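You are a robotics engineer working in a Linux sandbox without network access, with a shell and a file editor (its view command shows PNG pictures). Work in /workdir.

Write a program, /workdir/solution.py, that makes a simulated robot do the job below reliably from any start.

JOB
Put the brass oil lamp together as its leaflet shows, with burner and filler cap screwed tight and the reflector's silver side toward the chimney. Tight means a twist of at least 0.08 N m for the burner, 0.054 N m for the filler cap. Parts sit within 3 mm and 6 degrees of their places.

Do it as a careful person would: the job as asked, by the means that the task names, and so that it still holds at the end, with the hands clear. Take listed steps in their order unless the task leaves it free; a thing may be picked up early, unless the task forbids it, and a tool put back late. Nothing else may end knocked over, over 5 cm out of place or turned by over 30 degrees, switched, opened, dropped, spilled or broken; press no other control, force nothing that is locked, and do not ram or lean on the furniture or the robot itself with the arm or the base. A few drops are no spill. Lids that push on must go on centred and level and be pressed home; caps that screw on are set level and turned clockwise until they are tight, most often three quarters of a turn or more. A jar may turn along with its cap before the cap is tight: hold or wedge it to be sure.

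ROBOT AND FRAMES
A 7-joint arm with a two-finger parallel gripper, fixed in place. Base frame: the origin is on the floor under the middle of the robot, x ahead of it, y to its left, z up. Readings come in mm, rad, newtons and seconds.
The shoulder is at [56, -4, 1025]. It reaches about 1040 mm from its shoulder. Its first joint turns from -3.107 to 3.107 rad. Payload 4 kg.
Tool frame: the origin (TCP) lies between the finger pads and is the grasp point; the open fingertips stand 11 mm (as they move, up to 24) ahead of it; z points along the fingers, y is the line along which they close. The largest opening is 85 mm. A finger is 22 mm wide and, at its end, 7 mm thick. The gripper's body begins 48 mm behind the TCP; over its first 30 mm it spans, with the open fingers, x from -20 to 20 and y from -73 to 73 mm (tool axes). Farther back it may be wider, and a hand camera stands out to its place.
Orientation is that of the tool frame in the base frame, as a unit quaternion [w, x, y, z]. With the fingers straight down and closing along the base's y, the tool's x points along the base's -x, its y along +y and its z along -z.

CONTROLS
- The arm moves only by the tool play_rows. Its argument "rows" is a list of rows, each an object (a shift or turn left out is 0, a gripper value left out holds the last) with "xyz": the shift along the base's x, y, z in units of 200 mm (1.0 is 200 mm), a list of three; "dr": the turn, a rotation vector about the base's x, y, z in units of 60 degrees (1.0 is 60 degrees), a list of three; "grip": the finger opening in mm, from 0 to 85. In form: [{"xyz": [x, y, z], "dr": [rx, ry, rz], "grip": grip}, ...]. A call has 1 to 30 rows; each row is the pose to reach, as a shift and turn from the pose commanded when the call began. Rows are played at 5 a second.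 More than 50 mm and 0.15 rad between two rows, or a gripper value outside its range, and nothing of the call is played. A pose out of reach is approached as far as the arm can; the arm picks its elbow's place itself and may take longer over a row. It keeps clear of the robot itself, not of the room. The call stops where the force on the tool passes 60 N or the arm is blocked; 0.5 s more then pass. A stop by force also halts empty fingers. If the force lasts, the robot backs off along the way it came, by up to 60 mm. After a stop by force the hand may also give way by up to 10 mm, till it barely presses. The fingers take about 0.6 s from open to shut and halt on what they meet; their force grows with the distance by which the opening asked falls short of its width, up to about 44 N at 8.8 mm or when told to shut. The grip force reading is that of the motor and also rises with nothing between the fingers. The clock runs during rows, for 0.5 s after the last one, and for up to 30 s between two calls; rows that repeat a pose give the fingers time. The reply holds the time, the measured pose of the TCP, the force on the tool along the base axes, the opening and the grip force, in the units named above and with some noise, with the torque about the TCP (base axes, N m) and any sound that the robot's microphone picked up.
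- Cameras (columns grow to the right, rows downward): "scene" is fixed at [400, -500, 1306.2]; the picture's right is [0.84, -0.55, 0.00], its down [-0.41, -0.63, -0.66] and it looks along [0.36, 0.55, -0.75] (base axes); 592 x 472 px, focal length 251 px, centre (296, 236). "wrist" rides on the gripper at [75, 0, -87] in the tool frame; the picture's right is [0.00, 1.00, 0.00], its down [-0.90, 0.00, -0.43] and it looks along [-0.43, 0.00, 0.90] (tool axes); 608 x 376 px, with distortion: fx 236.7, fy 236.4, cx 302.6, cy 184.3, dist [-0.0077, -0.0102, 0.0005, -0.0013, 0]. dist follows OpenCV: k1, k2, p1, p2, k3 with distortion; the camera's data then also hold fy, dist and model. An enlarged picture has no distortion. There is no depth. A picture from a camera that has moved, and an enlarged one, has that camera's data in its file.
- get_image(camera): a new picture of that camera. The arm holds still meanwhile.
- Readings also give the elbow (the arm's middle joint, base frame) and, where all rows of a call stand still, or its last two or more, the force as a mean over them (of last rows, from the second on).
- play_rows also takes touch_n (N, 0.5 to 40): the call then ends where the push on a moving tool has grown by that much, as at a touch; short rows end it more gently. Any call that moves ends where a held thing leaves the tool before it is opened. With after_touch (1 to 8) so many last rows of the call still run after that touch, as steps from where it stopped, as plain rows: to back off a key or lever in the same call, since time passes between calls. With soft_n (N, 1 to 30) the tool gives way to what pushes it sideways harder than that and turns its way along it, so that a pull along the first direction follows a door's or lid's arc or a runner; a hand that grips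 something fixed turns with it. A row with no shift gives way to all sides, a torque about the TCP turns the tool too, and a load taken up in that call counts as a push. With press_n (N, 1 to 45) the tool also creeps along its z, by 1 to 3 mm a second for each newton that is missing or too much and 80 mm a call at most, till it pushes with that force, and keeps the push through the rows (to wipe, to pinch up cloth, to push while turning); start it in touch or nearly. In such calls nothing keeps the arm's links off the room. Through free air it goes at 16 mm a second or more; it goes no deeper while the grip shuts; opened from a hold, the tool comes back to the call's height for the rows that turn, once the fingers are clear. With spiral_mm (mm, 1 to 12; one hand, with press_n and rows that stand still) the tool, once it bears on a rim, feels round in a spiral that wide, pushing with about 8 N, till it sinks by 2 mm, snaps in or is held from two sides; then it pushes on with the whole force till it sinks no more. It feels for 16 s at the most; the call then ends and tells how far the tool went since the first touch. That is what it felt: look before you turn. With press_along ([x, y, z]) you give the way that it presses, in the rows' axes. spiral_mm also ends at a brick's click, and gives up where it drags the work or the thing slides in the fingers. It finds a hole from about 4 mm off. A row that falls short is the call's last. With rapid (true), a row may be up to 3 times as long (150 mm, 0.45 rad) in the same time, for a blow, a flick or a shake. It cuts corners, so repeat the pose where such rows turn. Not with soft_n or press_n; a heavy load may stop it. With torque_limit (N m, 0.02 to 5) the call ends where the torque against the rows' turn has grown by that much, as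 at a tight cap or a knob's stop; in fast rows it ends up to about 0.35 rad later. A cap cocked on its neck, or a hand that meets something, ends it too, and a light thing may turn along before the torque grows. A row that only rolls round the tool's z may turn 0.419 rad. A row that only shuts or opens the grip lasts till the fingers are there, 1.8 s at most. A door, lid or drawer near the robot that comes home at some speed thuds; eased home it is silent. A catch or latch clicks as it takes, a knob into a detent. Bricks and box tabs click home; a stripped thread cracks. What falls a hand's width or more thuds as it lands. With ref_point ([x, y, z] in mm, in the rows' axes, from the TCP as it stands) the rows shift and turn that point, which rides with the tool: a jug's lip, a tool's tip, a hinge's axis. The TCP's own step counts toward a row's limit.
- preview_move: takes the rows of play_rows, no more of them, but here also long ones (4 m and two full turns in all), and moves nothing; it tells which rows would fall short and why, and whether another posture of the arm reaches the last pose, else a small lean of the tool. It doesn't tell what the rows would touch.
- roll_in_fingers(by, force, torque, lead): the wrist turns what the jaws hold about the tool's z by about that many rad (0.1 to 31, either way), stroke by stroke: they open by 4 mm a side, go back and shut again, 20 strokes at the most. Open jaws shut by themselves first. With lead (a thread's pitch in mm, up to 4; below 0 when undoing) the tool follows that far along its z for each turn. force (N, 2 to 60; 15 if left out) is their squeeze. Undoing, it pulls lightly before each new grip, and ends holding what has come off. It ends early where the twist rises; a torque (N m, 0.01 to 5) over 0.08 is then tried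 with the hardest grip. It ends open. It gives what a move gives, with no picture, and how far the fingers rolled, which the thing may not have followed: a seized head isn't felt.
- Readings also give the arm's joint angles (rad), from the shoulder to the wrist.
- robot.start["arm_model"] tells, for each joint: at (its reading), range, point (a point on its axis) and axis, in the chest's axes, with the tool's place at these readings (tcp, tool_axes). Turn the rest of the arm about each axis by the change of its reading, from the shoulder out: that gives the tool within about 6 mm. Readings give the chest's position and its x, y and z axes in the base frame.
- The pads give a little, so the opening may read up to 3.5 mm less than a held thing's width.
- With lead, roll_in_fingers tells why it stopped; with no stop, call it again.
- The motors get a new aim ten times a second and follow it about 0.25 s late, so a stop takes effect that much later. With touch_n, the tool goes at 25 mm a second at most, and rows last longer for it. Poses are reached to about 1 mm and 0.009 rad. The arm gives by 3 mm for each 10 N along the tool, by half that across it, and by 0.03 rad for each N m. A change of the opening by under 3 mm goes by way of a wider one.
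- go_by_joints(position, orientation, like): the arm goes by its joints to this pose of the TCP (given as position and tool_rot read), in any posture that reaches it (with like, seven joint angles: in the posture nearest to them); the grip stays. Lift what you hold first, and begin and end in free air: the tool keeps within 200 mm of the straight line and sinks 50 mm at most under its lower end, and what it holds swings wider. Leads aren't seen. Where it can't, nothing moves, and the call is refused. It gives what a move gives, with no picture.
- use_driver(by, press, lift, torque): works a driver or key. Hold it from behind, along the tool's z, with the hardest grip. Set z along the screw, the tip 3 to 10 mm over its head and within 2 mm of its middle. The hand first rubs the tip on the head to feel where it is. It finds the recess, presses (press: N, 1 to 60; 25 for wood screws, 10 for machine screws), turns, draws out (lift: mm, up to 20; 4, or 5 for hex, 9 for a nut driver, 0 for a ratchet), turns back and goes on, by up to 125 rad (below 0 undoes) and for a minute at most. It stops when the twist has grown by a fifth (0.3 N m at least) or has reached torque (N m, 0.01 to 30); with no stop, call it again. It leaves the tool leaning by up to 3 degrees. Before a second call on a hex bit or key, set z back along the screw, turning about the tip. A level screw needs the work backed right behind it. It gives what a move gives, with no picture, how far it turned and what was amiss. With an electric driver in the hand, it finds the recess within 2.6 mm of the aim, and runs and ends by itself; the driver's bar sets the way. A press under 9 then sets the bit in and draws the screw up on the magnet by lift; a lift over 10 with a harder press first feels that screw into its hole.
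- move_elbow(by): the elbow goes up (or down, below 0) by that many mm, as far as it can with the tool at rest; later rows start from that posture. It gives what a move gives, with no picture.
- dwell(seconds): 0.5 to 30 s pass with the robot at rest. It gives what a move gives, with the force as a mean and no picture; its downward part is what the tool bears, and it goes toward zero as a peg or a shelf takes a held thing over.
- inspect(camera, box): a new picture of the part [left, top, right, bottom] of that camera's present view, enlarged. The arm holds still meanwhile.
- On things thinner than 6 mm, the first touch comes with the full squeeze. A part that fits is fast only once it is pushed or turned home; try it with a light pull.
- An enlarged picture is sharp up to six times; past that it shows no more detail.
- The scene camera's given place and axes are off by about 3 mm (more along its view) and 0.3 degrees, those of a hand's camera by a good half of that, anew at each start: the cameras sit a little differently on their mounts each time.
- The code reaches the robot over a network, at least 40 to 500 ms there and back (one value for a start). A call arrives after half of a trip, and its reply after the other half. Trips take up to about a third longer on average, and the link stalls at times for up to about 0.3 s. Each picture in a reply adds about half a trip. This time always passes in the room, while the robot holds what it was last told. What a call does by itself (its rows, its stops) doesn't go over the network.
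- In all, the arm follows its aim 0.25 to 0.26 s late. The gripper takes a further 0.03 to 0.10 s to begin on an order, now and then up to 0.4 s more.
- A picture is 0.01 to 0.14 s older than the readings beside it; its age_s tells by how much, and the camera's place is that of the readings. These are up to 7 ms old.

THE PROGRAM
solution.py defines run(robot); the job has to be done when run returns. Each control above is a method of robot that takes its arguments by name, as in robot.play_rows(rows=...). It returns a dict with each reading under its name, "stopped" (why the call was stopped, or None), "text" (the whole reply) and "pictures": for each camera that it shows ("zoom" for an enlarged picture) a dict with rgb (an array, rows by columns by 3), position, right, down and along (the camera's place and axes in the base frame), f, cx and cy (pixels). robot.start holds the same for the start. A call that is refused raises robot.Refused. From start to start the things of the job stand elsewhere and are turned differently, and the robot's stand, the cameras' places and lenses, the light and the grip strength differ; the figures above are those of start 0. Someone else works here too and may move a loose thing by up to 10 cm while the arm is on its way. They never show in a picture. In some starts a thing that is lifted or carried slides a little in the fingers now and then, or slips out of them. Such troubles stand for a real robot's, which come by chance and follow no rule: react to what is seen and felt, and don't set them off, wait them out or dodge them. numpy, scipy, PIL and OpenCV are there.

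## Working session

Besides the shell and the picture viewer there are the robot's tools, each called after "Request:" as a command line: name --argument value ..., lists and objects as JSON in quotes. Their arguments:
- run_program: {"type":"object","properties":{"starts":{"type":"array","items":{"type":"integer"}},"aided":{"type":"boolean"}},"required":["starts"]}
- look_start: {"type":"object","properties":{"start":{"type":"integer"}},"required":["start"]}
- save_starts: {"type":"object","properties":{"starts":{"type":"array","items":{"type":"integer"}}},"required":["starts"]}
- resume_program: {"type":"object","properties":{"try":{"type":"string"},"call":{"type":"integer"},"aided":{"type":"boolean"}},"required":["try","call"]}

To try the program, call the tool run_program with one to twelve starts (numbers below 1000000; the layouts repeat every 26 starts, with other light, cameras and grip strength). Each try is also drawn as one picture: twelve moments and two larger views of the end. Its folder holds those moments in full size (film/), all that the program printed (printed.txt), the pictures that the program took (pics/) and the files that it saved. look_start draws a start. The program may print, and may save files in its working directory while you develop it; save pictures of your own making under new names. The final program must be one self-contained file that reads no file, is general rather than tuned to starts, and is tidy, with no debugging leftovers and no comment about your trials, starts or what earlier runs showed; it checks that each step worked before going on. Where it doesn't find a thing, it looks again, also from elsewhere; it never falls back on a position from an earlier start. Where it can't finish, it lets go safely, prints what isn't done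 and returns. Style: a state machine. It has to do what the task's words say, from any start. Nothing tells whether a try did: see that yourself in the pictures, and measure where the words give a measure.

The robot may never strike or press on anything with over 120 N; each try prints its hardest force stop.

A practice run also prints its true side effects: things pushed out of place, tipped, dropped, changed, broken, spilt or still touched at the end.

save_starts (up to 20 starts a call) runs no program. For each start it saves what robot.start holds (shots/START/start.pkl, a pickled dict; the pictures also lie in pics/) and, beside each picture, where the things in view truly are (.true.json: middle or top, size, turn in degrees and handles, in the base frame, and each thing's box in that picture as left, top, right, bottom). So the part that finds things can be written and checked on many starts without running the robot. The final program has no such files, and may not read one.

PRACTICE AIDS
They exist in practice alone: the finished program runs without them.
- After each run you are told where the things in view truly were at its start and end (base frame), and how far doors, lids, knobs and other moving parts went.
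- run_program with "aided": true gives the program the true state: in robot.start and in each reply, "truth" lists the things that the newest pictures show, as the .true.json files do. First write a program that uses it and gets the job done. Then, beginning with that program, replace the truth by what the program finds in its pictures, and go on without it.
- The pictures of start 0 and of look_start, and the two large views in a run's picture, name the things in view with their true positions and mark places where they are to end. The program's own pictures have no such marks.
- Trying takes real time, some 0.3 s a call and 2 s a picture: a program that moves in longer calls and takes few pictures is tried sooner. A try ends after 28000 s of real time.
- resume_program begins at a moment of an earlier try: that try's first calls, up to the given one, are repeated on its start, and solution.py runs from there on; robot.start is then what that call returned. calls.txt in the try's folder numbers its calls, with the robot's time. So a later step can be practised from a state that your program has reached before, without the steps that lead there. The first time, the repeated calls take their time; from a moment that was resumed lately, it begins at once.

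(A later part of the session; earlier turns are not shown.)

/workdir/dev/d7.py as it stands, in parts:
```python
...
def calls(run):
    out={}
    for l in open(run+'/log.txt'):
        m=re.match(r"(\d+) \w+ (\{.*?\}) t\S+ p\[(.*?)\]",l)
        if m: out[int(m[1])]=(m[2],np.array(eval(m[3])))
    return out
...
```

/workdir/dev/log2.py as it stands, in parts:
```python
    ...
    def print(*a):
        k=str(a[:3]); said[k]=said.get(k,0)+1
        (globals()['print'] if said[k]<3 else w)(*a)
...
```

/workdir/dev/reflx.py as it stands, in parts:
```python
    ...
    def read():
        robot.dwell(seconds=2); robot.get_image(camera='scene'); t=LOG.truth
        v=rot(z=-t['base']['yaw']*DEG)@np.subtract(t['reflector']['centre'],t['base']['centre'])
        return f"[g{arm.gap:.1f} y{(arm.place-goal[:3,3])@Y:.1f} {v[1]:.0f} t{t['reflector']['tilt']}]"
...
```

Request:
run_program --starts '[98,68,69,70,72,74,75,77,79,80,107,108]' --aided false

```text
start 98: the program ran to its end; ended at 847 s after 326 calls; force stops 0; side effects: none; picture: runs/050_start98/film.png
truly, at the start (base frame, mm): lamp base middle [658.0, -99.0, 777.0], turned -130.0 degrees; round wick middle [591.0, 84.0, 767.0], turned -68.0 degrees; flame dome middle [702.0, -241.0, 757.0], turned -128.0 degrees; round reflector middle [638.0, 103.0, 803.0], turned -68.0 degrees; glass chimney middle [507.0, -280.0, 822.0], turned -179.0 degrees; filler cap middle [691.0, -334.0, 747.0], turned -103.0 degrees; burner middle [499.0, 116.0, 762.0], turned 22.0 degrees; lamp parts block middle [587.0, 83.0, 751.0], turned -68.0 degrees
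truly, at the end (base frame, mm): lamp base middle [659.0, -98.0, 777.0], turned -130.0 degrees; round wick middle [659.0, -98.0, 832.0], turned 72.0 degrees; flame dome middle [658.0, -98.0, 844.0], turned -118.0 degrees; round reflector middle [690.0, -125.0, 855.0], turned -130.0 degrees; glass chimney middle [659.0, -98.0, 910.0], turned -129.0 degrees; filler cap middle [675.0, -60.0, 803.0], turned 48.0 degrees; burner middle [659.0, -98.0, 820.0], turned -8.0 degrees; oil lamp leaflet middle [921.0, -143.0, 873.0], turned -88.0 degrees; lamp parts block middle [587.0, 83.0, 751.0], turned -68.0 degrees
truly, parts that move: brown mailer left inner wall turns from 90 (shut) to 0 (open) degrees: -0 at the start, -0 to -0 on the way, -0 at the end; brown mailer left wall top turns from 90 (shut) to 0 (open) degrees: -0 at the start, -0 to -0 on the way, -0 at the end; brown mailer left outer wall turns from 90 (shut) to 0 (open) degrees: -0 at the start, -0 to -0 on the way, -0 at the end; brown mailer left back ear turns from 90 (shut) to 0 (open) degrees: 0 at the start, 0 to 0 on the way, 0 at the end; brown mailer left front ear turns from 90 (shut) to 0 (open) degrees: -0 at the start, -0 to -0 on the way, -0 at the end; brown mailer left lid wing turns from 90 (shut) to 0 (open) degrees: 0 at the start, 0 to 0 on the way, 0 at the end; brown mailer back wall turns from 90 (shut) to 0 (open) degrees: -0 at the start, -0 to -0 on the way, -0 at the end; brown mailer lid turns from 90 (shut) to 0 (open) degrees: -0 at the start, -0 to -0 on the way, -0 at the end
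The lamp is assembled.

start 68: the program ran to its end; ended at 841 s after 328 calls; force stops 0; side effects: none; picture: runs/050_start68/film.png
truly, at the start (base frame, mm): lamp base middle [683.0, 105.0, 777.0], turned -175.0 degrees; round wick middle [511.0, 179.0, 767.0], turned -87.0 degrees; flame dome middle [535.0, 77.0, 757.0], turned 74.0 degrees; round reflector middle [562.0, 181.0, 803.0], turned -87.0 degrees; glass chimney middle [447.0, -196.0, 822.0], turned 115.0 degrees; filler cap middle [521.0, -359.0, 747.0], turned -87.0 degrees; burner middle [418.0, -65.0, 762.0], turned -48.0 degrees; lamp parts block middle [506.0, 179.0, 751.0], turned -87.0 degrees
truly, at the end (base frame, mm): lamp base middle [685.0, 106.0, 777.0], turned -176.0 degrees; round wick middle [686.0, 106.0, 832.0], turned 112.0 degrees; flame dome middle [685.0, 105.0, 844.0], turned 63.0 degrees; round reflector middle [689.0, 65.0, 855.0], turned -176.0 degrees; glass chimney middle [685.0, 106.0, 910.0], turned 164.0 degrees; filler cap middle [724.0, 121.0, 803.0], turned 113.0 degrees; burner middle [685.0, 106.0, 820.0], turned -71.0 degrees; oil lamp leaflet middle [889.0, 22.0, 873.0], turned -91.0 degrees; lamp parts block middle [505.0, 178.0, 751.0], turned -88.0 degrees; blender jug middle [860.0, 485.0, 1153.0], turned 90.0 degrees; blender middle [860.0, 460.0, 975.0], turned 90.0 degrees
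truly, parts that move: brown mailer left inner wall turns from 90 (shut) to 0 (open) degrees: -0 at the start, -0 to -0 on the way, -0 at the end; brown mailer left wall top turns from 90 (shut) to 0 (open) degrees: -0 at the start, -0 to -0 on the way, -0 at the end; brown mailer left back ear turns from 90 (shut) to 0 (open) degrees: 0 at the start, 0 to 0 on the way, 0 at the end; brown mailer left outer wall turns from 90 (shut) to 0 (open) degrees: -0 at the start, -0 to -0 on the way, -0 at the end; brown mailer left lid wing turns from 90 (shut) to 0 (open) degrees: 0 at the start, 0 to 0 on the way, 0 at the end; brown mailer left front ear turns from 90 (shut) to 0 (open) degrees: -0 at the start, -0 to -0 on the way, -0 at the end; brown mailer front wall turns from 90 (shut) to 0 (open) degrees: 0 at the start, 0 to 0 on the way, 0 at the end; brown mailer back wall turns from 90 (shut) to 0 (open) degrees: -0 at the start, -0 to -0 on the way, -0 at the end
The lamp is assembled.

start 69: the program ran to its end; ended at 703 s after 291 calls; force stops 0; side effects: none; picture: runs/050_start69/film.png
truly, at the start (base frame, mm): lamp base middle [695.0, -83.0, 777.0], turned 180.0 degrees; round wick middle [629.0, 80.0, 767.0], turned -94.0 degrees; flame dome middle [463.0, -119.0, 757.0], turned -1.0 degrees; round reflector middle [679.0, 77.0, 803.0], turned -94.0 degrees; glass chimney middle [672.0, -258.0, 822.0], turned 9.0 degrees; filler cap middle [478.0, -251.0, 747.0], turned 152.0 degrees; burner middle [477.0, 11.0, 762.0], turned 63.0 degrees; lamp parts block middle [624.0, 81.0, 751.0], turned -94.0 degrees
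truly, at the end (base frame, mm): lamp base middle [696.0, -83.0, 777.0], turned 178.0 degrees; round wick middle [696.0, -83.0, 832.0], turned 100.0 degrees; flame dome middle [695.0, -83.0, 844.0], turned 13.0 degrees; round reflector middle [695.0, -124.0, 855.0], turned 178.0 degrees; glass chimney middle [695.0, -82.0, 910.0], turned 23.0 degrees; filler cap middle [736.0, -72.0, 803.0], turned -30.0 degrees; burner middle [696.0, -83.0, 820.0], turned -73.0 degrees; oil lamp leaflet middle [894.0, -55.0, 873.0], turned -96.0 degrees; lamp parts block middle [623.0, 81.0, 751.0], turned -94.0 degrees
truly, parts that move: brown mailer left inner wall turns from 90 (shut) to 0 (open) degrees: -0 at the start, -0 to -0 on the way, -0 at the end; brown mailer left wall top turns from 90 (shut) to 0 (open) degrees: -0 at the start, -0 to -0 on the way, -0 at the end; brown mailer left outer wall turns from 90 (shut) to 0 (open) degrees: -0 at the start, -0 to -0 on the way, -0 at the end; brown mailer left back ear turns from 90 (shut) to 0 (open) degrees: 0 at the start, 0 to 0 on the way, 0 at the end; brown mailer left front ear turns from 90 (shut) to 0 (open) degrees: -0 at the start, -0 to -0 on the way, -0 at the end; brown mailer left lid wing turns from 90 (shut) to 0 (open) degrees: 0 at the start, 0 to 0 on the way, 0 at the end; brown mailer front wall turns from 90 (shut) to 0 (open) degrees: 0 at the start, 0 to 0 on the way, 0 at the end
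The lamp is assembled.

start 70: the program ran to its end; ended at 959 s after 400 calls; force stops 0; side effects: none; picture: runs/050_start70/film.png
truly, at the start (base frame, mm): lamp base middle [674.0, -108.0, 777.0], turned 49.0 degrees; round wick middle [623.0, 79.0, 767.0], turned -85.0 degrees; flame dome middle [720.0, -293.0, 757.0], turned -122.0 degrees; round reflector middle [673.0, 83.0, 803.0], turned -85.0 degrees; glass chimney middle [501.0, -439.0, 822.0], turned 150.0 degrees; filler cap middle [591.0, -313.0, 747.0], turned 105.0 degrees; burner middle [744.0, 58.0, 762.0], turned -75.0 degrees; lamp parts block middle [618.0, 79.0, 751.0], turned -85.0 degrees
truly, at the end (base frame, mm): lamp base middle [675.0, -109.0, 777.0], turned 48.0 degrees; round wick middle [675.0, -108.0, 832.0], turned 101.0 degrees; flame dome middle [675.0, -109.0, 844.0], turned -109.0 degrees; round reflector middle [644.0, -81.0, 855.0], turned 48.0 degrees; glass chimney middle [675.0, -109.0, 910.0], turned -177.0 degrees; filler cap middle [657.0, -146.0, 803.0], turned -102.0 degrees; burner middle [675.0, -109.0, 820.0], turned -119.0 degrees; oil lamp leaflet middle [935.0, -169.0, 873.0], turned -83.0 degrees; lamp parts block middle [613.0, 78.0, 751.0], turned -85.0 degrees
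truly, parts that move: brown mailer left inner wall turns from 90 (shut) to 0 (open) degrees: -0 at the start, -0 to -0 on the way, -0 at the end; brown mailer left wall top turns from 90 (shut) to 0 (open) degrees: -0 at the start, -0 to -0 on the way, -0 at the end; brown mailer left outer wall turns from 90 (shut) to 0 (open) degrees: -0 at the start, -0 to -0 on the way, -0 at the end; brown mailer left back ear turns from 90 (shut) to 0 (open) degrees: 0 at the start, 0 to 0 on the way, 0 at the end; brown mailer left front ear turns from 90 (shut) to 0 (open) degrees: -0 at the start, -0 to -0 on the way, -0 at the end; brown mailer left lid wing turns from 90 (shut) to 0 (open) degrees: 0 at the start, 0 to 0 on the way, 0 at the end; brown mailer front wall turns from 90 (shut) to 0 (open) degrees: 0 at the start, 0 to 0 on the way, 0 at the end
The lamp is assembled.

start 72: the program ran to its end; ended at 783 s after 351 calls; force stops 0; side effects: none; picture: runs/050_start72/film.png
truly, at the start (base frame, mm): lamp base middle [658.0, -99.0, 777.0], turned -130.0 degrees; round wick middle [591.0, 84.0, 767.0], turned -68.0 degrees; flame dome middle [702.0, -241.0, 757.0], turned -128.0 degrees; round reflector middle [638.0, 103.0, 803.0], turned -68.0 degrees; glass chimney middle [507.0, -280.0, 822.0], turned -179.0 degrees; filler cap middle [691.0, -334.0, 747.0], turned -103.0 degrees; burner middle [499.0, 116.0, 762.0], turned 22.0 degrees; lamp parts block middle [587.0, 83.0, 751.0], turned -68.0 degrees
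truly, at the end (base frame, mm): lamp base middle [659.0, -98.0, 777.0], turned -131.0 degrees; round wick middle [659.0, -97.0, 832.0], turned 72.0 degrees; flame dome middle [660.0, -98.0, 844.0], turned -123.0 degrees; round reflector middle [690.0, -125.0, 855.0], turned -131.0 degrees; glass chimney middle [659.0, -97.0, 910.0], turned -127.0 degrees; filler cap middle [676.0, -60.0, 803.0], turned 80.0 degrees; burner middle [659.0, -98.0, 820.0], turned -111.0 degrees; oil lamp leaflet middle [921.0, -143.0, 873.0], turned -88.0 degrees; lamp parts block middle [587.0, 82.0, 751.0], turned -68.0 degrees
truly, parts that move: brown mailer left inner wall turns from 90 (shut) to 0 (open) degrees: -0 at the start, -0 to -0 on the way, -0 at the end; brown mailer left wall top turns from 90 (shut) to 0 (open) degrees: -0 at the start, -0 to -0 on the way, -0 at the end; brown mailer left outer wall turns from 90 (shut) to 0 (open) degrees: -0 at the start, -0 to -0 on the way, -0 at the end; brown mailer left back ear turns from 90 (shut) to 0 (open) degrees: 0 at the start, 0 to 0 on the way, 0 at the end; brown mailer left front ear turns from 90 (shut) to 0 (open) degrees: -0 at the start, -0 to -0 on the way, -0 at the end; brown mailer left lid wing turns from 90 (shut) to 0 (open) degrees: 0 at the start, 0 to 0 on the way, 0 at the end; brown mailer back wall turns from 90 (shut) to 0 (open) degrees: -0 at the start, -0 to -0 on the way, -0 at the end; brown mailer lid turns from 90 (shut) to 0 (open) degrees: -0 at the start, -0 to -0 on the way, -0 at the end
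The lamp is assembled.

start 74: the program ran to its end; ended at 746 s after 324 calls; force stops 0; side effects: none; picture: runs/050_start74/film.png
truly, at the start (base frame, mm): lamp base middle [616.0, -192.0, 777.0], turned 157.0 degrees; round wick middle [630.0, 25.0, 767.0], turned -59.0 degrees; flame dome middle [685.0, -319.0, 757.0], turned -12.0 degrees; round reflector middle [673.0, 51.0, 803.0], turned -59.0 degrees; glass chimney middle [565.0, -394.0, 822.0], turned -55.0 degrees; filler cap middle [481.0, -393.0, 747.0], turned -13.0 degrees; burner middle [461.0, -99.0, 762.0], turned -47.0 degrees; lamp parts block middle [626.0, 22.0, 751.0], turned -59.0 degrees
truly, at the end (base frame, mm): lamp base middle [616.0, -192.0, 777.0], turned 157.0 degrees; round wick middle [616.0, -193.0, 832.0], turned 56.0 degrees; flame dome middle [616.0, -193.0, 844.0], turned -6.0 degrees; round reflector middle [600.0, -230.0, 855.0], turned 157.0 degrees; glass chimney middle [615.0, -192.0, 910.0], turned -34.0 degrees; filler cap middle [657.0, -197.0, 803.0], turned -111.0 degrees; burner middle [616.0, -192.0, 820.0], turned -71.0 degrees; lamp parts block middle [622.0, 20.0, 751.0], turned -58.0 degrees; oil lamp leaflet middle [928.0, -148.0, 873.0], turned -82.0 degrees; painted rose tin middle [690.0, -445.0, 751.0], turned 0.0 degrees
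truly, parts that move: brown mailer left inner wall turns from 90 (shut) to 0 (open) degrees: -0 at the start, -0 to -0 on the way, -0 at the end; brown mailer left wall top turns from 90 (shut) to 0 (open) degrees: -0 at the start, -0 to -0 on the way, -0 at the end; brown mailer left outer wall turns from 90 (shut) to 0 (open) degrees: -0 at the start, -0 to -0 on the way, -0 at the end; brown mailer left back ear turns from 90 (shut) to 0 (open) degrees: 0 at the start, 0 to 0 on the way, 0 at the end; brown mailer left front ear turns from 90 (shut) to 0 (open) degrees: -0 at the start, -0 to -0 on the way, -0 at the end; brown mailer front wall turns from 90 (shut) to 0 (open) degrees: 0 at the start, 0 to 0 on the way, 0 at the end; brown mailer left lid wing turns from 90 (shut) to 0 (open) degrees: 0 at the start, 0 to 0 on the way, 0 at the end
The lamp is assembled.

start 75: the program ran to its end; ended at 806 s after 364 calls; force stops 0; side effects: none; picture: runs/050_start75/film.png
truly, at the start (base frame, mm): lamp base middle [588.0, -58.0, 777.0], turned 10.0 degrees; round wick middle [615.0, 104.0, 767.0], turned -67.0 degrees; flame dome middle [428.0, -249.0, 757.0], turned -13.0 degrees; round reflector middle [661.0, 124.0, 803.0], turned -67.0 degrees; glass chimney middle [445.0, -27.0, 822.0], turned -61.0 degrees; filler cap middle [686.0, -164.0, 747.0], turned -43.0 degrees; burner middle [469.0, -144.0, 762.0], turned -162.0 degrees; lamp parts block middle [610.0, 102.0, 751.0], turned -67.0 degrees
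truly, at the end (base frame, mm): lamp base middle [590.0, -57.0, 777.0], turned 6.0 degrees; round wick middle [590.0, -57.0, 832.0], turned 55.0 degrees; flame dome middle [590.0, -58.0, 844.0], turned 8.0 degrees; round reflector middle [586.0, -16.0, 855.0], turned 6.0 degrees; glass chimney middle [590.0, -58.0, 910.0], turned -89.0 degrees; filler cap middle [551.0, -73.0, 803.0], turned 33.0 degrees; burner middle [590.0, -57.0, 820.0], turned 99.0 degrees; lamp parts block middle [607.0, 100.0, 751.0], turned -66.0 degrees; oil lamp leaflet middle [891.0, -75.0, 873.0], turned -89.0 degrees
truly, parts that move: brown mailer left inner wall turns from 90 (shut) to 0 (open) degrees: -0 at the start, -0 to -0 on the way, -0 at the end; brown mailer left wall top turns from 90 (shut) to 0 (open) degrees: -0 at the start, -0 to -0 on the way, -0 at the end; brown mailer left back ear turns from 90 (shut) to 0 (open) degrees: 0 at the start, 0 to 0 on the way, 0 at the end; brown mailer left outer wall turns from 90 (shut) to 0 (open) degrees: -0 at the start, -0 to -0 on the way, -0 at the end; brown mailer left lid wing turns from 90 (shut) to 0 (open) degrees: 0 at the start, 0 to 0 on the way, 0 at the end; brown mailer left front ear turns from 90 (shut) to 0 (open) degrees: -0 at the start, -0 to -0 on the way, -0 at the end; brown mailer back wall turns from 90 (shut) to 0 (open) degrees: -0 at the start, -0 to -0 on the way, -0 at the end
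The lamp is assembled.

start 77: the program ran to its end; ended at 891 s after 364 calls; force stops 0; side effects: none; picture: runs/050_start77/film.png
truly, at the start (base frame, mm): lamp base middle [563.0, -121.0, 777.0], turned -25.0 degrees; round wick middle [604.0, 52.0, 767.0], turned -80.0 degrees; flame dome middle [715.0, -167.0, 757.0], turned -40.0 degrees; round reflector middle [653.0, 61.0, 803.0], turned -80.0 degrees; glass chimney middle [614.0, -393.0, 822.0], turned 43.0 degrees; filler cap middle [755.0, -243.0, 747.0], turned 52.0 degrees; burner middle [743.0, 34.0, 762.0], turned -108.0 degrees
truly, at the end (base frame, mm): lamp base middle [563.0, -121.0, 777.0], turned -25.0 degrees; round wick middle [563.0, -122.0, 832.0], turned 51.0 degrees; flame dome middle [563.0, -122.0, 844.0], turned -35.0 degrees; round reflector middle [582.0, -82.0, 855.0], turned -25.0 degrees; glass chimney middle [564.0, -122.0, 910.0], turned 65.0 degrees; filler cap middle [522.0, -115.0, 803.0], turned 59.0 degrees; burner middle [563.0, -121.0, 820.0], turned 69.0 degrees; lamp parts block middle [595.0, 51.0, 751.0], turned -80.0 degrees
truly, parts that move: brown mailer left inner wall turns from 90 (shut) to 0 (open) degrees: -0 at the start, -0 to -0 on the way, -0 at the end; brown mailer left wall top turns from 90 (shut) to 0 (open) degrees: -0 at the start, -0 to -0 on the way, -0 at the end; brown mailer left front ear turns from 90 (shut) to 0 (open) degrees: -0 at the start, -0 to -0 on the way, -0 at the end; brown mailer left outer wall turns from 90 (shut) to 0 (open) degrees: -0 at the start, -0 to -0 on the way, -0 at the end; brown mailer left back ear turns from 90 (shut) to 0 (open) degrees: 0 at the start, 0 to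 0 on the way, 0 at the end; brown mailer front wall turns from 90 (shut) to 0 (open) degrees: 0 at the start, 0 to 0 on the way, 0 at the end; brown mailer left lid wing turns from 90 (shut) to 0 (open) degrees: 0 at the start, 0 to 0 on the way, 0 at the end
The lamp is assembled.

start 79: the program ran to its end; ended at 782 s after 308 calls; force stops 0; side effects: none; picture: runs/050_start79/film.png
truly, at the start (base frame, mm): lamp base middle [636.0, -9.0, 777.0], turned -87.0 degrees; round wick middle [643.0, 147.0, 767.0], turned -96.0 degrees; flame dome middle [484.0, -236.0, 757.0], turned 66.0 degrees; round reflector middle [693.0, 142.0, 803.0], turned -96.0 degrees; glass chimney middle [692.0, -127.0, 822.0], turned -95.0 degrees; filler cap middle [594.0, -225.0, 747.0], turned 46.0 degrees; burner middle [484.0, -18.0, 762.0], turned 108.0 degrees; lamp parts block middle [638.0, 148.0, 751.0], turned -96.0 degrees
truly, at the end (base frame, mm): lamp base middle [636.0, -8.0, 777.0], turned -89.0 degrees; round wick middle [636.0, -8.0, 832.0], turned 100.0 degrees; flame dome middle [637.0, -8.0, 844.0], turned 98.0 degrees; round reflector middle [680.0, -7.0, 855.0], turned -88.0 degrees; glass chimney middle [635.0, -8.0, 910.0], turned -63.0 degrees; filler cap middle [623.0, 32.0, 803.0], turned -148.0 degrees; burner middle [636.0, -8.0, 820.0], turned 64.0 degrees; lamp parts block middle [636.0, 148.0, 751.0], turned -96.0 degrees; oil lamp leaflet middle [943.0, 14.0, 873.0], turned -98.0 degrees
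truly, parts that move: brown mailer left inner wall turns from 90 (shut) to 0 (open) degrees: -0 at the start, -0 to -0 on the way, -0 at the end; brown mailer left wall top turns from 90 (shut) to 0 (open) degrees: -0 at the start, -0 to -0 on the way, -0 at the end; brown mailer left outer wall turns from 90 (shut) to 0 (open) degrees: -0 at the start, -0 to -0 on the way, -0 at the end; brown mailer left back ear turns from 90 (shut) to 0 (open) degrees: 0 at the start, 0 to 0 on the way, 0 at the end; brown mailer left front ear turns from 90 (shut) to 0 (open) degrees: -0 at the start, -0 to -0 on the way, -0 at the end; brown mailer left lid wing turns from 90 (shut) to 0 (open) degrees: 0 at the start, 0 to 0 on the way, 0 at the end; brown mailer back wall turns from 90 (shut) to 0 (open) degrees: -0 at the start, -0 to -0 on the way, -0 at the end; brown mailer front wall turns from 90 (shut) to 0 (open) degrees: 0 at the start, 0 to 0 on the way, 0 at the end
The lamp is assembled.

start 80: the program ran to its end; ended at 711 s after 318 calls; force stops 0; side effects: none; picture: runs/050_start80/film.png
truly, at the start (base frame, mm): lamp base middle [674.0, -223.0, 777.0], turned -130.0 degrees; round wick middle [652.0, 57.0, 767.0], turned -93.0 degrees; flame dome middle [633.0, -93.0, 757.0], turned -78.0 degrees; round reflector middle [703.0, 54.0, 803.0], turned -93.0 degrees; glass chimney middle [524.0, -257.0, 822.0], turned 111.0 degrees; filler cap middle [492.0, -45.0, 747.0], turned 110.0 degrees; burner middle [542.0, -65.0, 762.0], turned 146.0 degrees; lamp parts block middle [647.0, 57.0, 751.0], turned -93.0 degrees; oil lamp leaflet middle [903.0, -63.0, 873.0], turned -81.0 degrees; painted rose tin middle [690.0,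 -395.0, 751.0], turned 0.0 degrees
truly, at the end (base frame, mm): lamp base middle [660.0, -218.0, 777.0], turned -131.0 degrees; round wick middle [661.0, -218.0, 832.0], turned 76.0 degrees; flame dome middle [660.0, -218.0, 844.0], turned -89.0 degrees; round reflector middle [692.0, -244.0, 855.0], turned -131.0 degrees; glass chimney middle [661.0, -218.0, 910.0], turned 155.0 degrees; filler cap middle [677.0, -180.0, 803.0], turned 72.0 degrees; burner middle [660.0, -218.0, 820.0], turned 76.0 degrees; painted rose tin middle [690.0, -395.0, 751.0], turned 0.0 degrees; oil lamp leaflet middle [903.0, -63.0, 873.0], turned -81.0 degrees; lamp parts block middle [646.0, 57.0, 751.0], turned -93.0 degrees
truly, parts that move: brown mailer left inner wall turns from 90 (shut) to 0 (open) degrees: -0 at the start, -0 to -0 on the way, -0 at the end; brown mailer left wall top turns from 90 (shut) to 0 (open) degrees: -0 at the start, -0 to -0 on the way, -0 at the end; brown mailer left outer wall turns from 90 (shut) to 0 (open) degrees: -0 at the start, -0 to -0 on the way, -0 at the end; brown mailer left back ear turns from 90 (shut) to 0 (open) degrees: 0 at the start, 0 to 0 on the way, 0 at the end; brown mailer left front ear turns from 90 (shut) to 0 (open) degrees: -0 at the start, -0 to -0 on the way, -0 at the end; brown mailer left lid wing turns from 90 (shut) to 0 (open) degrees: 0 at the start, 0 to 0 on the way, 0 at the end; brown mailer front wall turns from 90 (shut) to 0 (open) degrees: 0 at the start, 0 to 0 on the way, 0 at the end
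The lamp is assembled.

start 107: the program ran to its end; ended at 1397 s after 602 calls; force stops 0; side effects: none; picture: runs/050_start107/film.png
truly, at the start (base frame, mm): lamp base middle [708.0, -51.0, 777.0], turned -89.0 degrees; round wick middle [579.0, 90.0, 767.0], turned -101.0 degrees; flame dome middle [589.0, -12.0, 757.0], turned 73.0 degrees; round reflector middle [628.0, 81.0, 803.0], turned -101.0 degrees; glass chimney middle [666.0, -221.0, 822.0], turned -124.0 degrees; filler cap middle [666.0, -335.0, 747.0], turned 112.0 degrees; burner middle [731.0, 67.0, 762.0], turned -95.0 degrees; lamp parts block middle [574.0, 91.0, 751.0], turned -101.0 degrees
truly, at the end (base frame, mm): lamp base middle [695.0, -50.0, 777.0], turned -90.0 degrees; round wick middle [695.0, -49.0, 832.0], turned 110.0 degrees; flame dome middle [695.0, -49.0, 844.0], turned 58.0 degrees; round reflector middle [736.0, -49.0, 855.0], turned -90.0 degrees; glass chimney middle [695.0, -50.0, 910.0], turned -166.0 degrees; filler cap middle [683.0, -10.0, 803.0], turned 148.0 degrees; burner middle [695.0, -50.0, 820.0], turned -127.0 degrees; oil lamp leaflet middle [925.0, -47.0, 873.0], turned -84.0 degrees; lamp parts block middle [573.0, 91.0, 751.0], turned -101.0 degrees
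truly, parts that move: brown mailer left inner wall turns from 90 (shut) to 0 (open) degrees: -0 at the start, -0 to -0 on the way, -0 at the end; brown mailer left wall top turns from 90 (shut) to 0 (open) degrees: -0 at the start, -0 to -0 on the way, -0 at the end; brown mailer left outer wall turns from 90 (shut) to 0 (open) degrees: -0 at the start, -0 to -0 on the way, -0 at the end; brown mailer left back ear turns from 90 (shut) to 0 (open) degrees: 0 at the start, 0 to 0 on the way, 0 at the end; brown mailer left front ear turns from 90 (shut) to 0 (open) degrees: -0 at the start, -0 to -0 on the way, -0 at the end; brown mailer left lid wing turns from 90 (shut) to 0 (open) degrees: 0 at the start, 0 to 0 on the way, 0 at the end; brown mailer back wall turns from 90 (shut) to 0 (open) degrees: -0 at the start, -0 to -0 on the way, -0 at the end; brown mailer lid turns from 90 (shut) to 0 (open) degrees: -0 at the start, -0 to -0 on the way, -0 at the end
The lamp is assembled.

start 108: the program ran to its end; ended at 873 s after 341 calls; force stops 0; side effects: none; picture: runs/050_start108/film.png
truly, at the start (base frame, mm): lamp base middle [678.0, -66.0, 777.0], turned 12.0 degrees; round wick middle [610.0, 118.0, 767.0], turned -68.0 degrees; flame dome middle [563.0, -25.0, 757.0], turned 86.0 degrees; round reflector middle [657.0, 137.0, 803.0], turned -68.0 degrees; glass chimney middle [593.0, -203.0, 822.0], turned -132.0 degrees; filler cap middle [480.0, -344.0, 747.0], turned 77.0 degrees; burner middle [493.0, -175.0, 762.0], turned 89.0 degrees; lamp parts block middle [605.0, 116.0, 751.0], turned -68.0 degrees; oil lamp leaflet middle [894.0, -114.0, 873.0], turned -82.0 degrees; painted rose tin middle [690.0,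 -345.0, 751.0], turned 0.0 degrees
truly, at the end (base frame, mm): lamp base middle [679.0, -66.0, 777.0], turned 11.0 degrees; round wick middle [679.0, -66.0, 832.0], turned 78.0 degrees; flame dome middle [678.0, -65.0, 844.0], turned 83.0 degrees; round reflector middle [671.0, -26.0, 855.0], turned 11.0 degrees; glass chimney middle [679.0, -66.0, 910.0], turned -136.0 degrees; filler cap middle [642.0, -86.0, 803.0], turned -167.0 degrees; burner middle [679.0, -66.0, 820.0], turned 25.0 degrees; oil lamp leaflet middle [894.0, -114.0, 873.0], turned -82.0 degrees; lamp parts block middle [605.0, 116.0, 751.0], turned -68.0 degrees; painted rose tin middle [690.0, -345.0, 751.0], turned 0.0 degrees
truly, parts that move: brown mailer left inner wall turns from 90 (shut) to 0 (open) degrees: -0 at the start, -0 to -0 on the way, -0 at the end; brown mailer left wall top turns from 90 (shut) to 0 (open) degrees: -0 at the start, -0 to -0 on the way, -0 at the end; brown mailer left outer wall turns from 90 (shut) to 0 (open) degrees: -0 at the start, -0 to -0 on the way, -0 at the end; brown mailer left back ear turns from 90 (shut) to 0 (open) degrees: 0 at the start, 0 to 0 on the way, 0 at the end; brown mailer left front ear turns from 90 (shut) to 0 (open) degrees: -0 at the start, -0 to -0 on the way, -0 at the end; brown mailer left lid wing turns from 90 (shut) to 0 (open) degrees: 0 at the start, 0 to 0 on the way, 0 at the end; brown mailer front wall turns from 90 (shut) to 0 (open) degrees: 0 at the start, 0 to 0 on the way, 0 at the end
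The lamp is assembled.
```

```bash
cd /workdir; cat > /tmp/chk.py <<'E'
import numpy as np
R={
98:dict(b=(659,-98,777,-130),w=(659,-98,832),d=(658,-98,844),r=(690,-125,855,-130),ch=(659,-98,910),c=(675,-60,803),bu=(659,-98,820)),
68:dict(b=(685,106,777,-176),w=(686,106,832),d=(685,105,844),r=(689,65,855,-176),ch=(685,106,910),c=(724,121,803),bu=(685,106,820)),
69:dict(b=(696,-83,777,178),w=(696,-83,832),d=(695,-83,844),r=(695,-124,855,178),ch=(695,-82,910),c=(736,-72,803),bu=(696,-83,820)),
70:dict(b=(675,-109,777,48),w=(675,-108,832),d=(675,-109,844),r=(644,-81,855,48),ch=(675,-109,910),c=(657,-146,803),bu=(675,-109,820)),
72:dict(b=(659,-98,777,-131),w=(659,-97,832),d=(660,-98,844),r=(690,-125,855,-131),ch=(659,-97,910),c=(676,-60,803),bu=(659,-98,820)),
74:dict(b=(616,-192,777,157),w=(616,-193,832),d=(616,-193,844),r=(600,-230,855,157),ch=(615,-192,910),c=(657,-197,803),bu=(616,-192,820)),
75:dict(b=(590,-57,777,6),w=(590,-57,832),d=(590,-58,844),r=(586,-16,855,6),ch=(590,-58,910),c=(551,-73,803),bu=(590,-57,820)),
77:dict(b=(563,-121,777,-25),w=(563,-122,832),d=(563,-122,844),r=(582,-82,855,-25),ch=(564,-122,910),c=(522,-115,803),bu=(563,-121,820)),
79:dict(b=(636,-8,777,-89),w=(636,-8,832),d=(637,-8,844),r=(680,-7,855,-88),ch=(635,-8,910),c=(623,32,803),bu=(636,-8,820)),
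80:dict(b=(660,-218,777,-131),w=(661,-218,832),d=(660,-218,844),r=(692,-244,855,-131),ch=(661,-218,910),c=(677,-180,803),bu=(660,-218,820)),
107:dict(b=(695,-50,777,-90),w=(695,-49,832),d=(695,-49,844),r=(736,-49,855,-90),ch=(695,-50,910),c=(683,-10,803),bu=(695,-50,820)),
108:dict(b=(679,-66,777,11),w=(679,-66,832),d=(678,-65,844),r=(671,-26,855,11),ch=(679,-66,910),c=(642,-86,803),bu=(679,-66,820)),
}
for s,r in R.items():
    b=np.array(r['b'][:3],float);a=np.radians(r['b'][3]);M=np.array([[np.cos(a),np.sin(a)],[-np.sin(a),np.cos(a)]])
    print(s,{k:tuple(np.round(M@(np.array(v[:2])-b[:2]),1).tolist()) for k,v in r.items() if k!='b'})
E
python /tmp/chk.py; ls runs/050_start107; head -5 runs/050_start107/calls.txt; cat mont.py; grep -n "SEAT\b *=" -A6 solution.py | head -20; ls dev
```

```text
98 {'w': (0.0, 0.0), 'd': (0.6, -0.8), 'r': (0.8, 41.1), 'ch': (0.0, 0.0), 'c': (-39.4, -12.2), 'bu': (0.0, 0.0)}
68 {'w': (-1.0, 0.1), 'd': (0.1, 1.0), 'r': (-1.1, 41.2), 'ch': (0.0, 0.0), 'c': (-40.0, -12.2), 'bu': (0.0, 0.0)}
69 {'w': (0.0, 0.0), 'd': (1.0, 0.0), 'r': (-0.4, 41.0), 'ch': (1.0, -1.0), 'c': (-39.6, -12.4), 'bu': (0.0, 0.0)}
70 {'w': (0.7, 0.7), 'd': (0.0, 0.0), 'r': (0.1, 41.8), 'ch': (0.0, 0.0), 'c': (-39.5, -11.4), 'bu': (0.0, 0.0)}
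72 {'w': (-0.8, -0.7), 'd': (-0.7, 0.8), 'r': (0.0, 41.1), 'ch': (-0.8, -0.7), 'c': (-39.8, -12.1), 'bu': (0.0, 0.0)}
74 {'w': (-0.4, 0.9), 'd': (-0.4, 0.9), 'r': (-0.1, 41.2), 'ch': (0.9, 0.4), 'c': (-39.7, -11.4), 'bu': (0.0, 0.0)}
75 {'w': (0.0, 0.0), 'd': (-0.1, -1.0), 'r': (0.3, 41.2), 'ch': (-0.1, -1.0), 'c': (-40.5, -11.8), 'bu': (0.0, 0.0)}
77 {'w': (0.4, -0.9), 'd': (0.4, -0.9), 'r': (0.7, 43.4), 'ch': (1.3, -0.5), 'c': (-39.7, -11.9), 'bu': (0.0, 0.0)}
79 {'w': (0.0, 0.0), 'd': (0.0, 1.0), 'r': (-0.2, 44.0), 'ch': (-0.0, -1.0), 'c': (-40.2, -12.3), 'bu': (0.0, 0.0)}
80 {'w': (-0.7, 0.8), 'd': (0.0, 0.0), 'r': (-1.4, 41.2), 'ch': (-0.7, 0.8), 'c': (-39.8, -12.1), 'bu': (0.0, 0.0)}
107 {'w': (-1.0, 0.0), 'd': (-1.0, 0.0), 'r': (-1.0, 41.0), 'ch': (0.0, 0.0), 'c': (-40.0, -12.0), 'bu': (0.0, 0.0)}
108 {'w': (0.0, 0.0), 'd': (-0.8, 1.2), 'r': (-0.2, 40.8), 'ch': (0.0, 0.0), 'c': (-40.1, -12.6), 'bu': (0.0, 0.0)}
calls.txt
film
film.png
pics
printed.txt
solution.py
1 1.0 s play_rows
2 9.9 s go_by_joints
3 10.0 s inspect
4 12.4 s play_rows
5 12.5 s inspect
import sys
from PIL import Image, ImageDraw
def mont(files,out,cols=2,scale=1.0,label=True):
    ims=[Image.open(f).convert('RGB') for f in files]
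    ims=[i.resize((int(i.width*scale),int(i.height*scale)),Image.LANCZOS) for i in ims]
    w=max(i.width for i in ims);h=max(i.height for i in ims)
    rows=(len(ims)+cols-1)//cols
    M=Image.new('RGB',(w*cols,h*rows))
    for k,i in enumerate(ims):
        if label: ImageDraw.Draw(i).text((3,3),'/'.join(files[k].split('/')[-3:]),fill=(255,255,0))
        M.paste(i,((k%cols)*w,(k//cols)*h))
    M.save(out)
if __name__=='__main__':
    mont(sys.argv[4:],sys.argv[1],int(sys.argv[2]),float(sys.argv[3]))
98:SEAT = {
99-    "cap": FILLER + [0, 0, 55.5],
100-    "burner": np.array([0.0, 0.0, 57.0]),
101-    "wick": np.array([0.0, 0.0, 68.0]),
102-    "dome": np.array([0.0, 0.0, 87.0]),
103-    "reflector": SOCKET + [0, 0, 57.0],
104-    "chimney": np.array([0.0, 0.0, 87.0]),
b10.py
b2.py
b3.py
b4.py
b5.py
b6.py
b7.py
b8.py
b9.py
bench.py
berr.py
bundle.py
c1.py
c10.py
c11.py
c2.py
c3.py
c4.py
c5.py
c6.py
c7.py
c8.py
c9.py
d1.py
d10.py
d11.py
d12.py
d13.py
d14.py
d15.py
d16.py
d17.py
d2.py
d3.py
d4.py
d5.py
d6.py
d7.py
d8.py
d9.py
data.py
drop.py
dropdata.py
e1.py
e10.py
e2.py
e3.py
e4.py
e5.py
e6.py
e7.py
e8.py
e9.py
ed.py
edge.py
esc.py
fuzz.py
fz.sh
j1.py
kin.py
kin0.py
layouts.pkl
lg.sh
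lib0.py
lib1.py
log.py
log2.py
mounts.pkl
off.py
ortho.py
refl.py
reflx.py
replay.py
res.sh
same.py
slides.py
t1.py
vis.py
viz.py
wide.py
```

View /workdir/runs/050_start107/film.png

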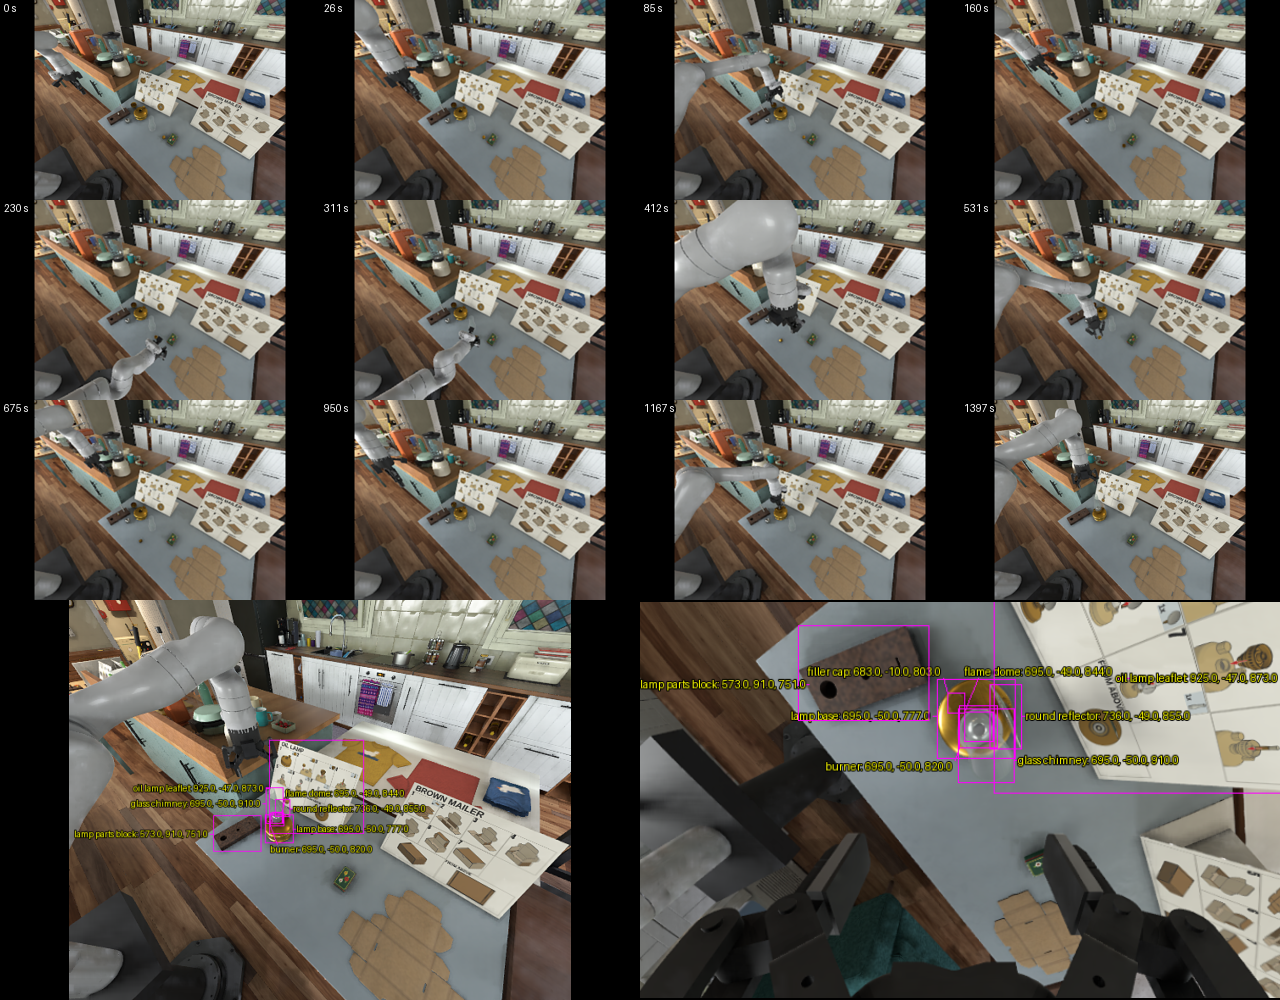

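```bash
cd /workdir; grep -n "SOCKET\b *=\|FILLER *=" solution.py; grep -n "def reflector_shape\|\"reflector\":" -A3 solution.py | head -60; cat > /tmp/pat.py <<'E'
import sys
m={'play_rows':'.','go_by_joints':'G','inspect':'i','get_image':'g','dwell':'D','roll_in_fingers':'R','preview_move':'','move_elbow':'E'}
for s in sys.argv[1:]:
    L=[l.split() for l in open(f'/workdir/runs/050_start{s}/calls.txt')]
    print(s,''.join(m.get(l[3],'?') for l in L if len(l)>3)); print('  printed:',open(f'/workdir/runs/050_start{s}/printed.txt').read().strip()[:300])
E
python /tmp/pat.py 98 68 69 70 72 74 75 77 79 80 107 108; cat dev/refl.py | head -40; ls runs/050_start107/pics | head -20; ls runs/050_start107/pics/*.png | wc -l
```

```text
90:FILLER = np.array([-40.0, -12.0, 0.0])
91:SOCKET = np.array([0.0, 47.0, 0.0])
95:IN_BLOCK = {"burner": (0, -60.3, 13), "wick": (0, 5, 4), "reflector": (0, 60.4, 5)}
96-
97-# Where each part's foot ends, in the frame of the lamp's base.
98-SEAT = {
--
103:    "reflector": SOCKET + [0, 0, 57.0],
104-    "chimney": np.array([0.0, 0.0, 87.0]),
105-}
106-ORDER = list(SEAT)
--
111:RIM = {"cap": 10, "burner": 8.5, "wick": 34, "dome": 28, "reflector": 17, "chimney": 34}
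112:HOME = {"cap": 7.0, "burner": 6.5, "wick": 1.6, "dome": 1.6, "reflector": 1.6, "chimney": 1.6}
113-
114-# A part's width in the fingers, the openings to take it and to let it go, the fingertips' height above its foot.
115-Grip = namedtuple("Grip", "width wide loose tips")
--
122:    "reflector": Grip(6, 28, 26, 81),
123-    "chimney": Grip(36.5, 56, 52, 128),
124-}
125-
--
149:    "reflector": [(pose(DISC_MIDDLE, rot(x=np.pi / 2)), np.array([42.0, 3.0])), brick(16, 3, 0, 75)],
150-    "block": [brick(80, 180, 0, 22)],
151-}
152-
--
574:    "reflector": [Lathe([(6, 1.4), (20, 2.4), (32, 4.8), (42, 6.6), (42, 7.75)], [(42, 6.6), (42, 7.75)],
575-                        pose([0, 0, 75.4], rot(x=np.pi / 2))),
576-                  Slab(*brick(16.7, 2.65, 17, 76.3)), Slab(*brick(12, 2.65, 0, 17))],
577-    "block": [Slab(*brick(80, 180, 0, 22))],
--
775:           "wick": 1.2, "dome": 1.8, "reflector": 3.0, "chimney": 4.0}
776-
777-# The likeness at which a thing is taken as found, and that at which no other way of resting is tried.
778-LIKELY = {"base": 0.5, "block": 0.5, "cap": 0.52, "burner": 0.46,
779:          "wick": 0.45, "dome": 0.3, "reflector": 0.45, "chimney": 0.4}
780-SURE = {"base": 0.5, "block": 0.5, "cap": 0.66, "burner": 0.74,
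781:        "wick": 0.55, "dome": 0.38, "reflector": 0.5, "chimney": 0.47}
782-
783-# The tilts at which a thing can rest on the table: standing, and on its side.
784-STANDING = ("base", "block", "cap", "burner", "dome", "chimney")
--
833:           "wick": {is_marked: 0.2}, "dome": {is_grey: 0.6, is_marked: 0.2}, "chimney": {is_grey: 0.6}, "reflector": {}}
834-
835-
836-def tint_of(rgb, ground):
--
869:    if name == "reflector":
870-        score *= min(1.0, sides_agree(frame, pictures, ground) / 0.6)
871-    return score
872-
--
1244:    if name == "reflector":
1245-        frame = pose(frame[:3, 3], rot(z=yaw_of(frame)))
1246-    if not stands_round(name, frame):
1247-        heading += yaw_of(frame) if name == "reflector" else np.arctan2(frame[1, 2], frame[0, 2])
98 .Gi.i.i.i..i.i.i.i...i..i..i..i....i..i....i...G.i.i.i.i..i.i.i.i....i..iD......iii................i............i............i.i.....i..iD..D....iii..............i..........i.............i...........i..i....i.....iD..D...iii.............i.i....i..iD....iii.........i.i.....i..iD..D..iii.......i.i...i...iD....iii.........i.i..
  printed: The lamp is assembled.
68 .Gi.i.i.i..i.i.i.i...i..i..i..i.....i..iD......iii...........i..........i.........i............i.i....i...Gi.i.i..i..i.i.i..i....i...iD..D....iii................i............i...........i...........i.i.....i..iD..D....iii..........i.i....i...iD....iii........i.i....i...iD..D..iii...........i..i...i..iD.....iii............i.i..
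  printed: The lamp is assembled.
69 .Gi.i.i.i..i.i.i.i...i..i..i..i....i..iD......iii...........i..........i..........i............i.i....i..iD..D...iii...........i..........i...........i...........i.i....i..iD..D...iii.......i.i....i..iD....iii........i.i.....i...iD..D...iii..iii.........i.i...i..iD.....iii.............i.i..
  printed: The lamp is assembled.
70 .Gi.i.i.i..i..i.i.i...i..i..i..i....i....iD.....iii..........i..............i.............i.i....i...i....i...G.i.i.i..i..i.i.i.i....i...iD..D...ii..ii...ii.iii....ii..ii.ii..........G.i.i.i.i..i.i.i.i....i....iD..D..iii...............i..........i...........i..........i.i.....i..iD..D...iii.........i.i....i..iD....iii.............i.i.....i...iD..D...iii............i.i...i..iD.....iii.........i.i..
  printed: The lamp is assembled.
72 .Gi.i.i.i..i..i.i.i...i..i..i..i....i......iD......iii...........i...........i..............i.i.....i.......Gi.i..i..i..i..i..i..i....i...iD..D...iii............i..............i...............i............i.i....i..iD..D...iii............i.i....i.......iD....iii..........i.i.....i.......iD..D..iii...........i..i...i.....iD....iii...............i.i..
  printed: The lamp is assembled.
74 .G.i.i.i.i..i..i.i.i...i..i..i..i....i....iD......iii.................i...........i...........i...............i.i....i...iD..D...iii............i............i...............i...........i.i....i..iD..D...iii.............i..i....i....iD....iii........i..i....i...iD..D....iii.............i.i...i..iD......iii.............i.i..
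  printed: The lamp is assembled.
75 .Gi.i.i..i..i..i.i..i...i..i..i..i....i...iD....iii.............i.........i.............i.............i.i....i..iD..D..iii...........i............i...........i..............i..i.....i...iD..D...iii................i..i....i....iD....iii..........i..i.....i...iD..D......Gi.i..i..i..i..i..i.i....i.....iD..D..iii...............i..i...i...iD.....iii.............i.i..
  printed: The lamp is assembled.
77 .Gi.i..i.i..i.i..i.i...i..i..i..i....i....iD....iii.............i..........i..........i...............i.i....i...i....i...Gi.i..i.i..i..i.i.i....i...iD..D...iii..........i............i.................i............i............i.i....i..iD..D...iii.............i..i....i..iD....iii.......i.i....i....iD..D..iii.............i.i...i..iD....iii..iii............i..i..
  printed: The lamp is assembled.
79 .G.i.i.i.i..i..i.i.i...i..i..i..i....i..iD.....iii.............i...........i..................i.i....i...iD..D....iii................i...........i...........i............i.i.....i...iD..D...iii.........i.i....i..iD....iii..........i..i.....i......iD..D...iii.............i.i...i...iD....iii.............i.i..
  printed: The lamp is assembled.
80 .Gi.i.i.i..i.i.i.i...i..i..i..i.....i..iD....iii...........i..........i......................i..............i.i....i..iD..D....iii............i...........i..........i...........i.i.....i...iD..D...iii.............i.i....i..iD....iii...........i.i...i........i....i..iD..D...iii........i.i...i..iD....iii..........i.i..
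  printed: The lamp is assembled.
107 .Gi.i.i.i..i.i.i.i...i..i..i..i....i...iD........G.i.i.i.i..i..i.i.i....i...i...i....i...G.i.i.i.i..i.i.i.i....i...i..iD.................G.i.i.i.i..i..i..i.i.....i..iD........Gi.i.i.i..i.i.i..i....i..iD...............G.i.i.i.i..i.i.i.i....i....i..iD..............Gi.i.i.i..i.i.i.i....i..iD....iii........i.............i............i...........i.i....i...iD..D......G.i.i.i.i..i.i.i.i....i....iD..D....iii................i..........i...........i..........i.i.....i..iD..D....iii.......i.i....i.....iD....iii.........i..i...i.........i....i.....iD..D...iii.......i.i...i.......iD....iii.............i.i..
  printed: The lamp is assembled.
108 .G.i.i.i.i..i.i.i.i...i..i..i..i....i....iD......iii...........i............i..........i...........i.i....i..iD..D...iii............i............i...........i..............i.i.....i....iD..D...iii.......i..i....i..i....i...G.i.i..i..i..i.i.i..i....i.....iD....iii.......i.i....i...iD..D..iii.............i.i...i.....iD.....iii..........i.i..
  printed: The lamp is assembled.
import sys,glob,json,os,numpy as np
from scipy.spatial.transform import Rotation as R
for d in sorted(glob.glob('runs/'+sys.argv[1])):
    fs=sorted(glob.glob(d+'/v[0-9][0-9][0-9].json'))
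    out=[];last=None
    for f in fs:
        j=json.load(open(f)); t=j.get('truth') or {}
        if 'reflector' not in t or 'base' not in t: continue
        r,b=t['reflector'],t['base']
        if not j['tag'].startswith(('VERIFY reflector','VERIFY chimney')): continue
        v=R.from_euler('z',-b['yaw'],degrees=True).apply(np.subtract(r['centre'],b['centre']))
        s=f"{j['tag'][7:11]} {np.round(v,1)} t{r['tilt']} y{(r['yaw']-b['yaw']+180)%360-180:.1f}"
        if j['tag']!=last: out.append(s)
        last=j['tag']
    if out: print(os.path.basename(d),' | '.join(out))
000_scene.json
000_scene.png
000_wrist.json
000_wrist.png
004_zoom.json
004_zoom.png
006_zoom.json
006_zoom.png
009_zoom.json
009_zoom.png
011_zoom.json
011_zoom.png
015_zoom.json
015_zoom.png
017_zoom.json
017_zoom.png
020_zoom.json
020_zoom.png
022_zoom.json
022_zoom.png
138
```

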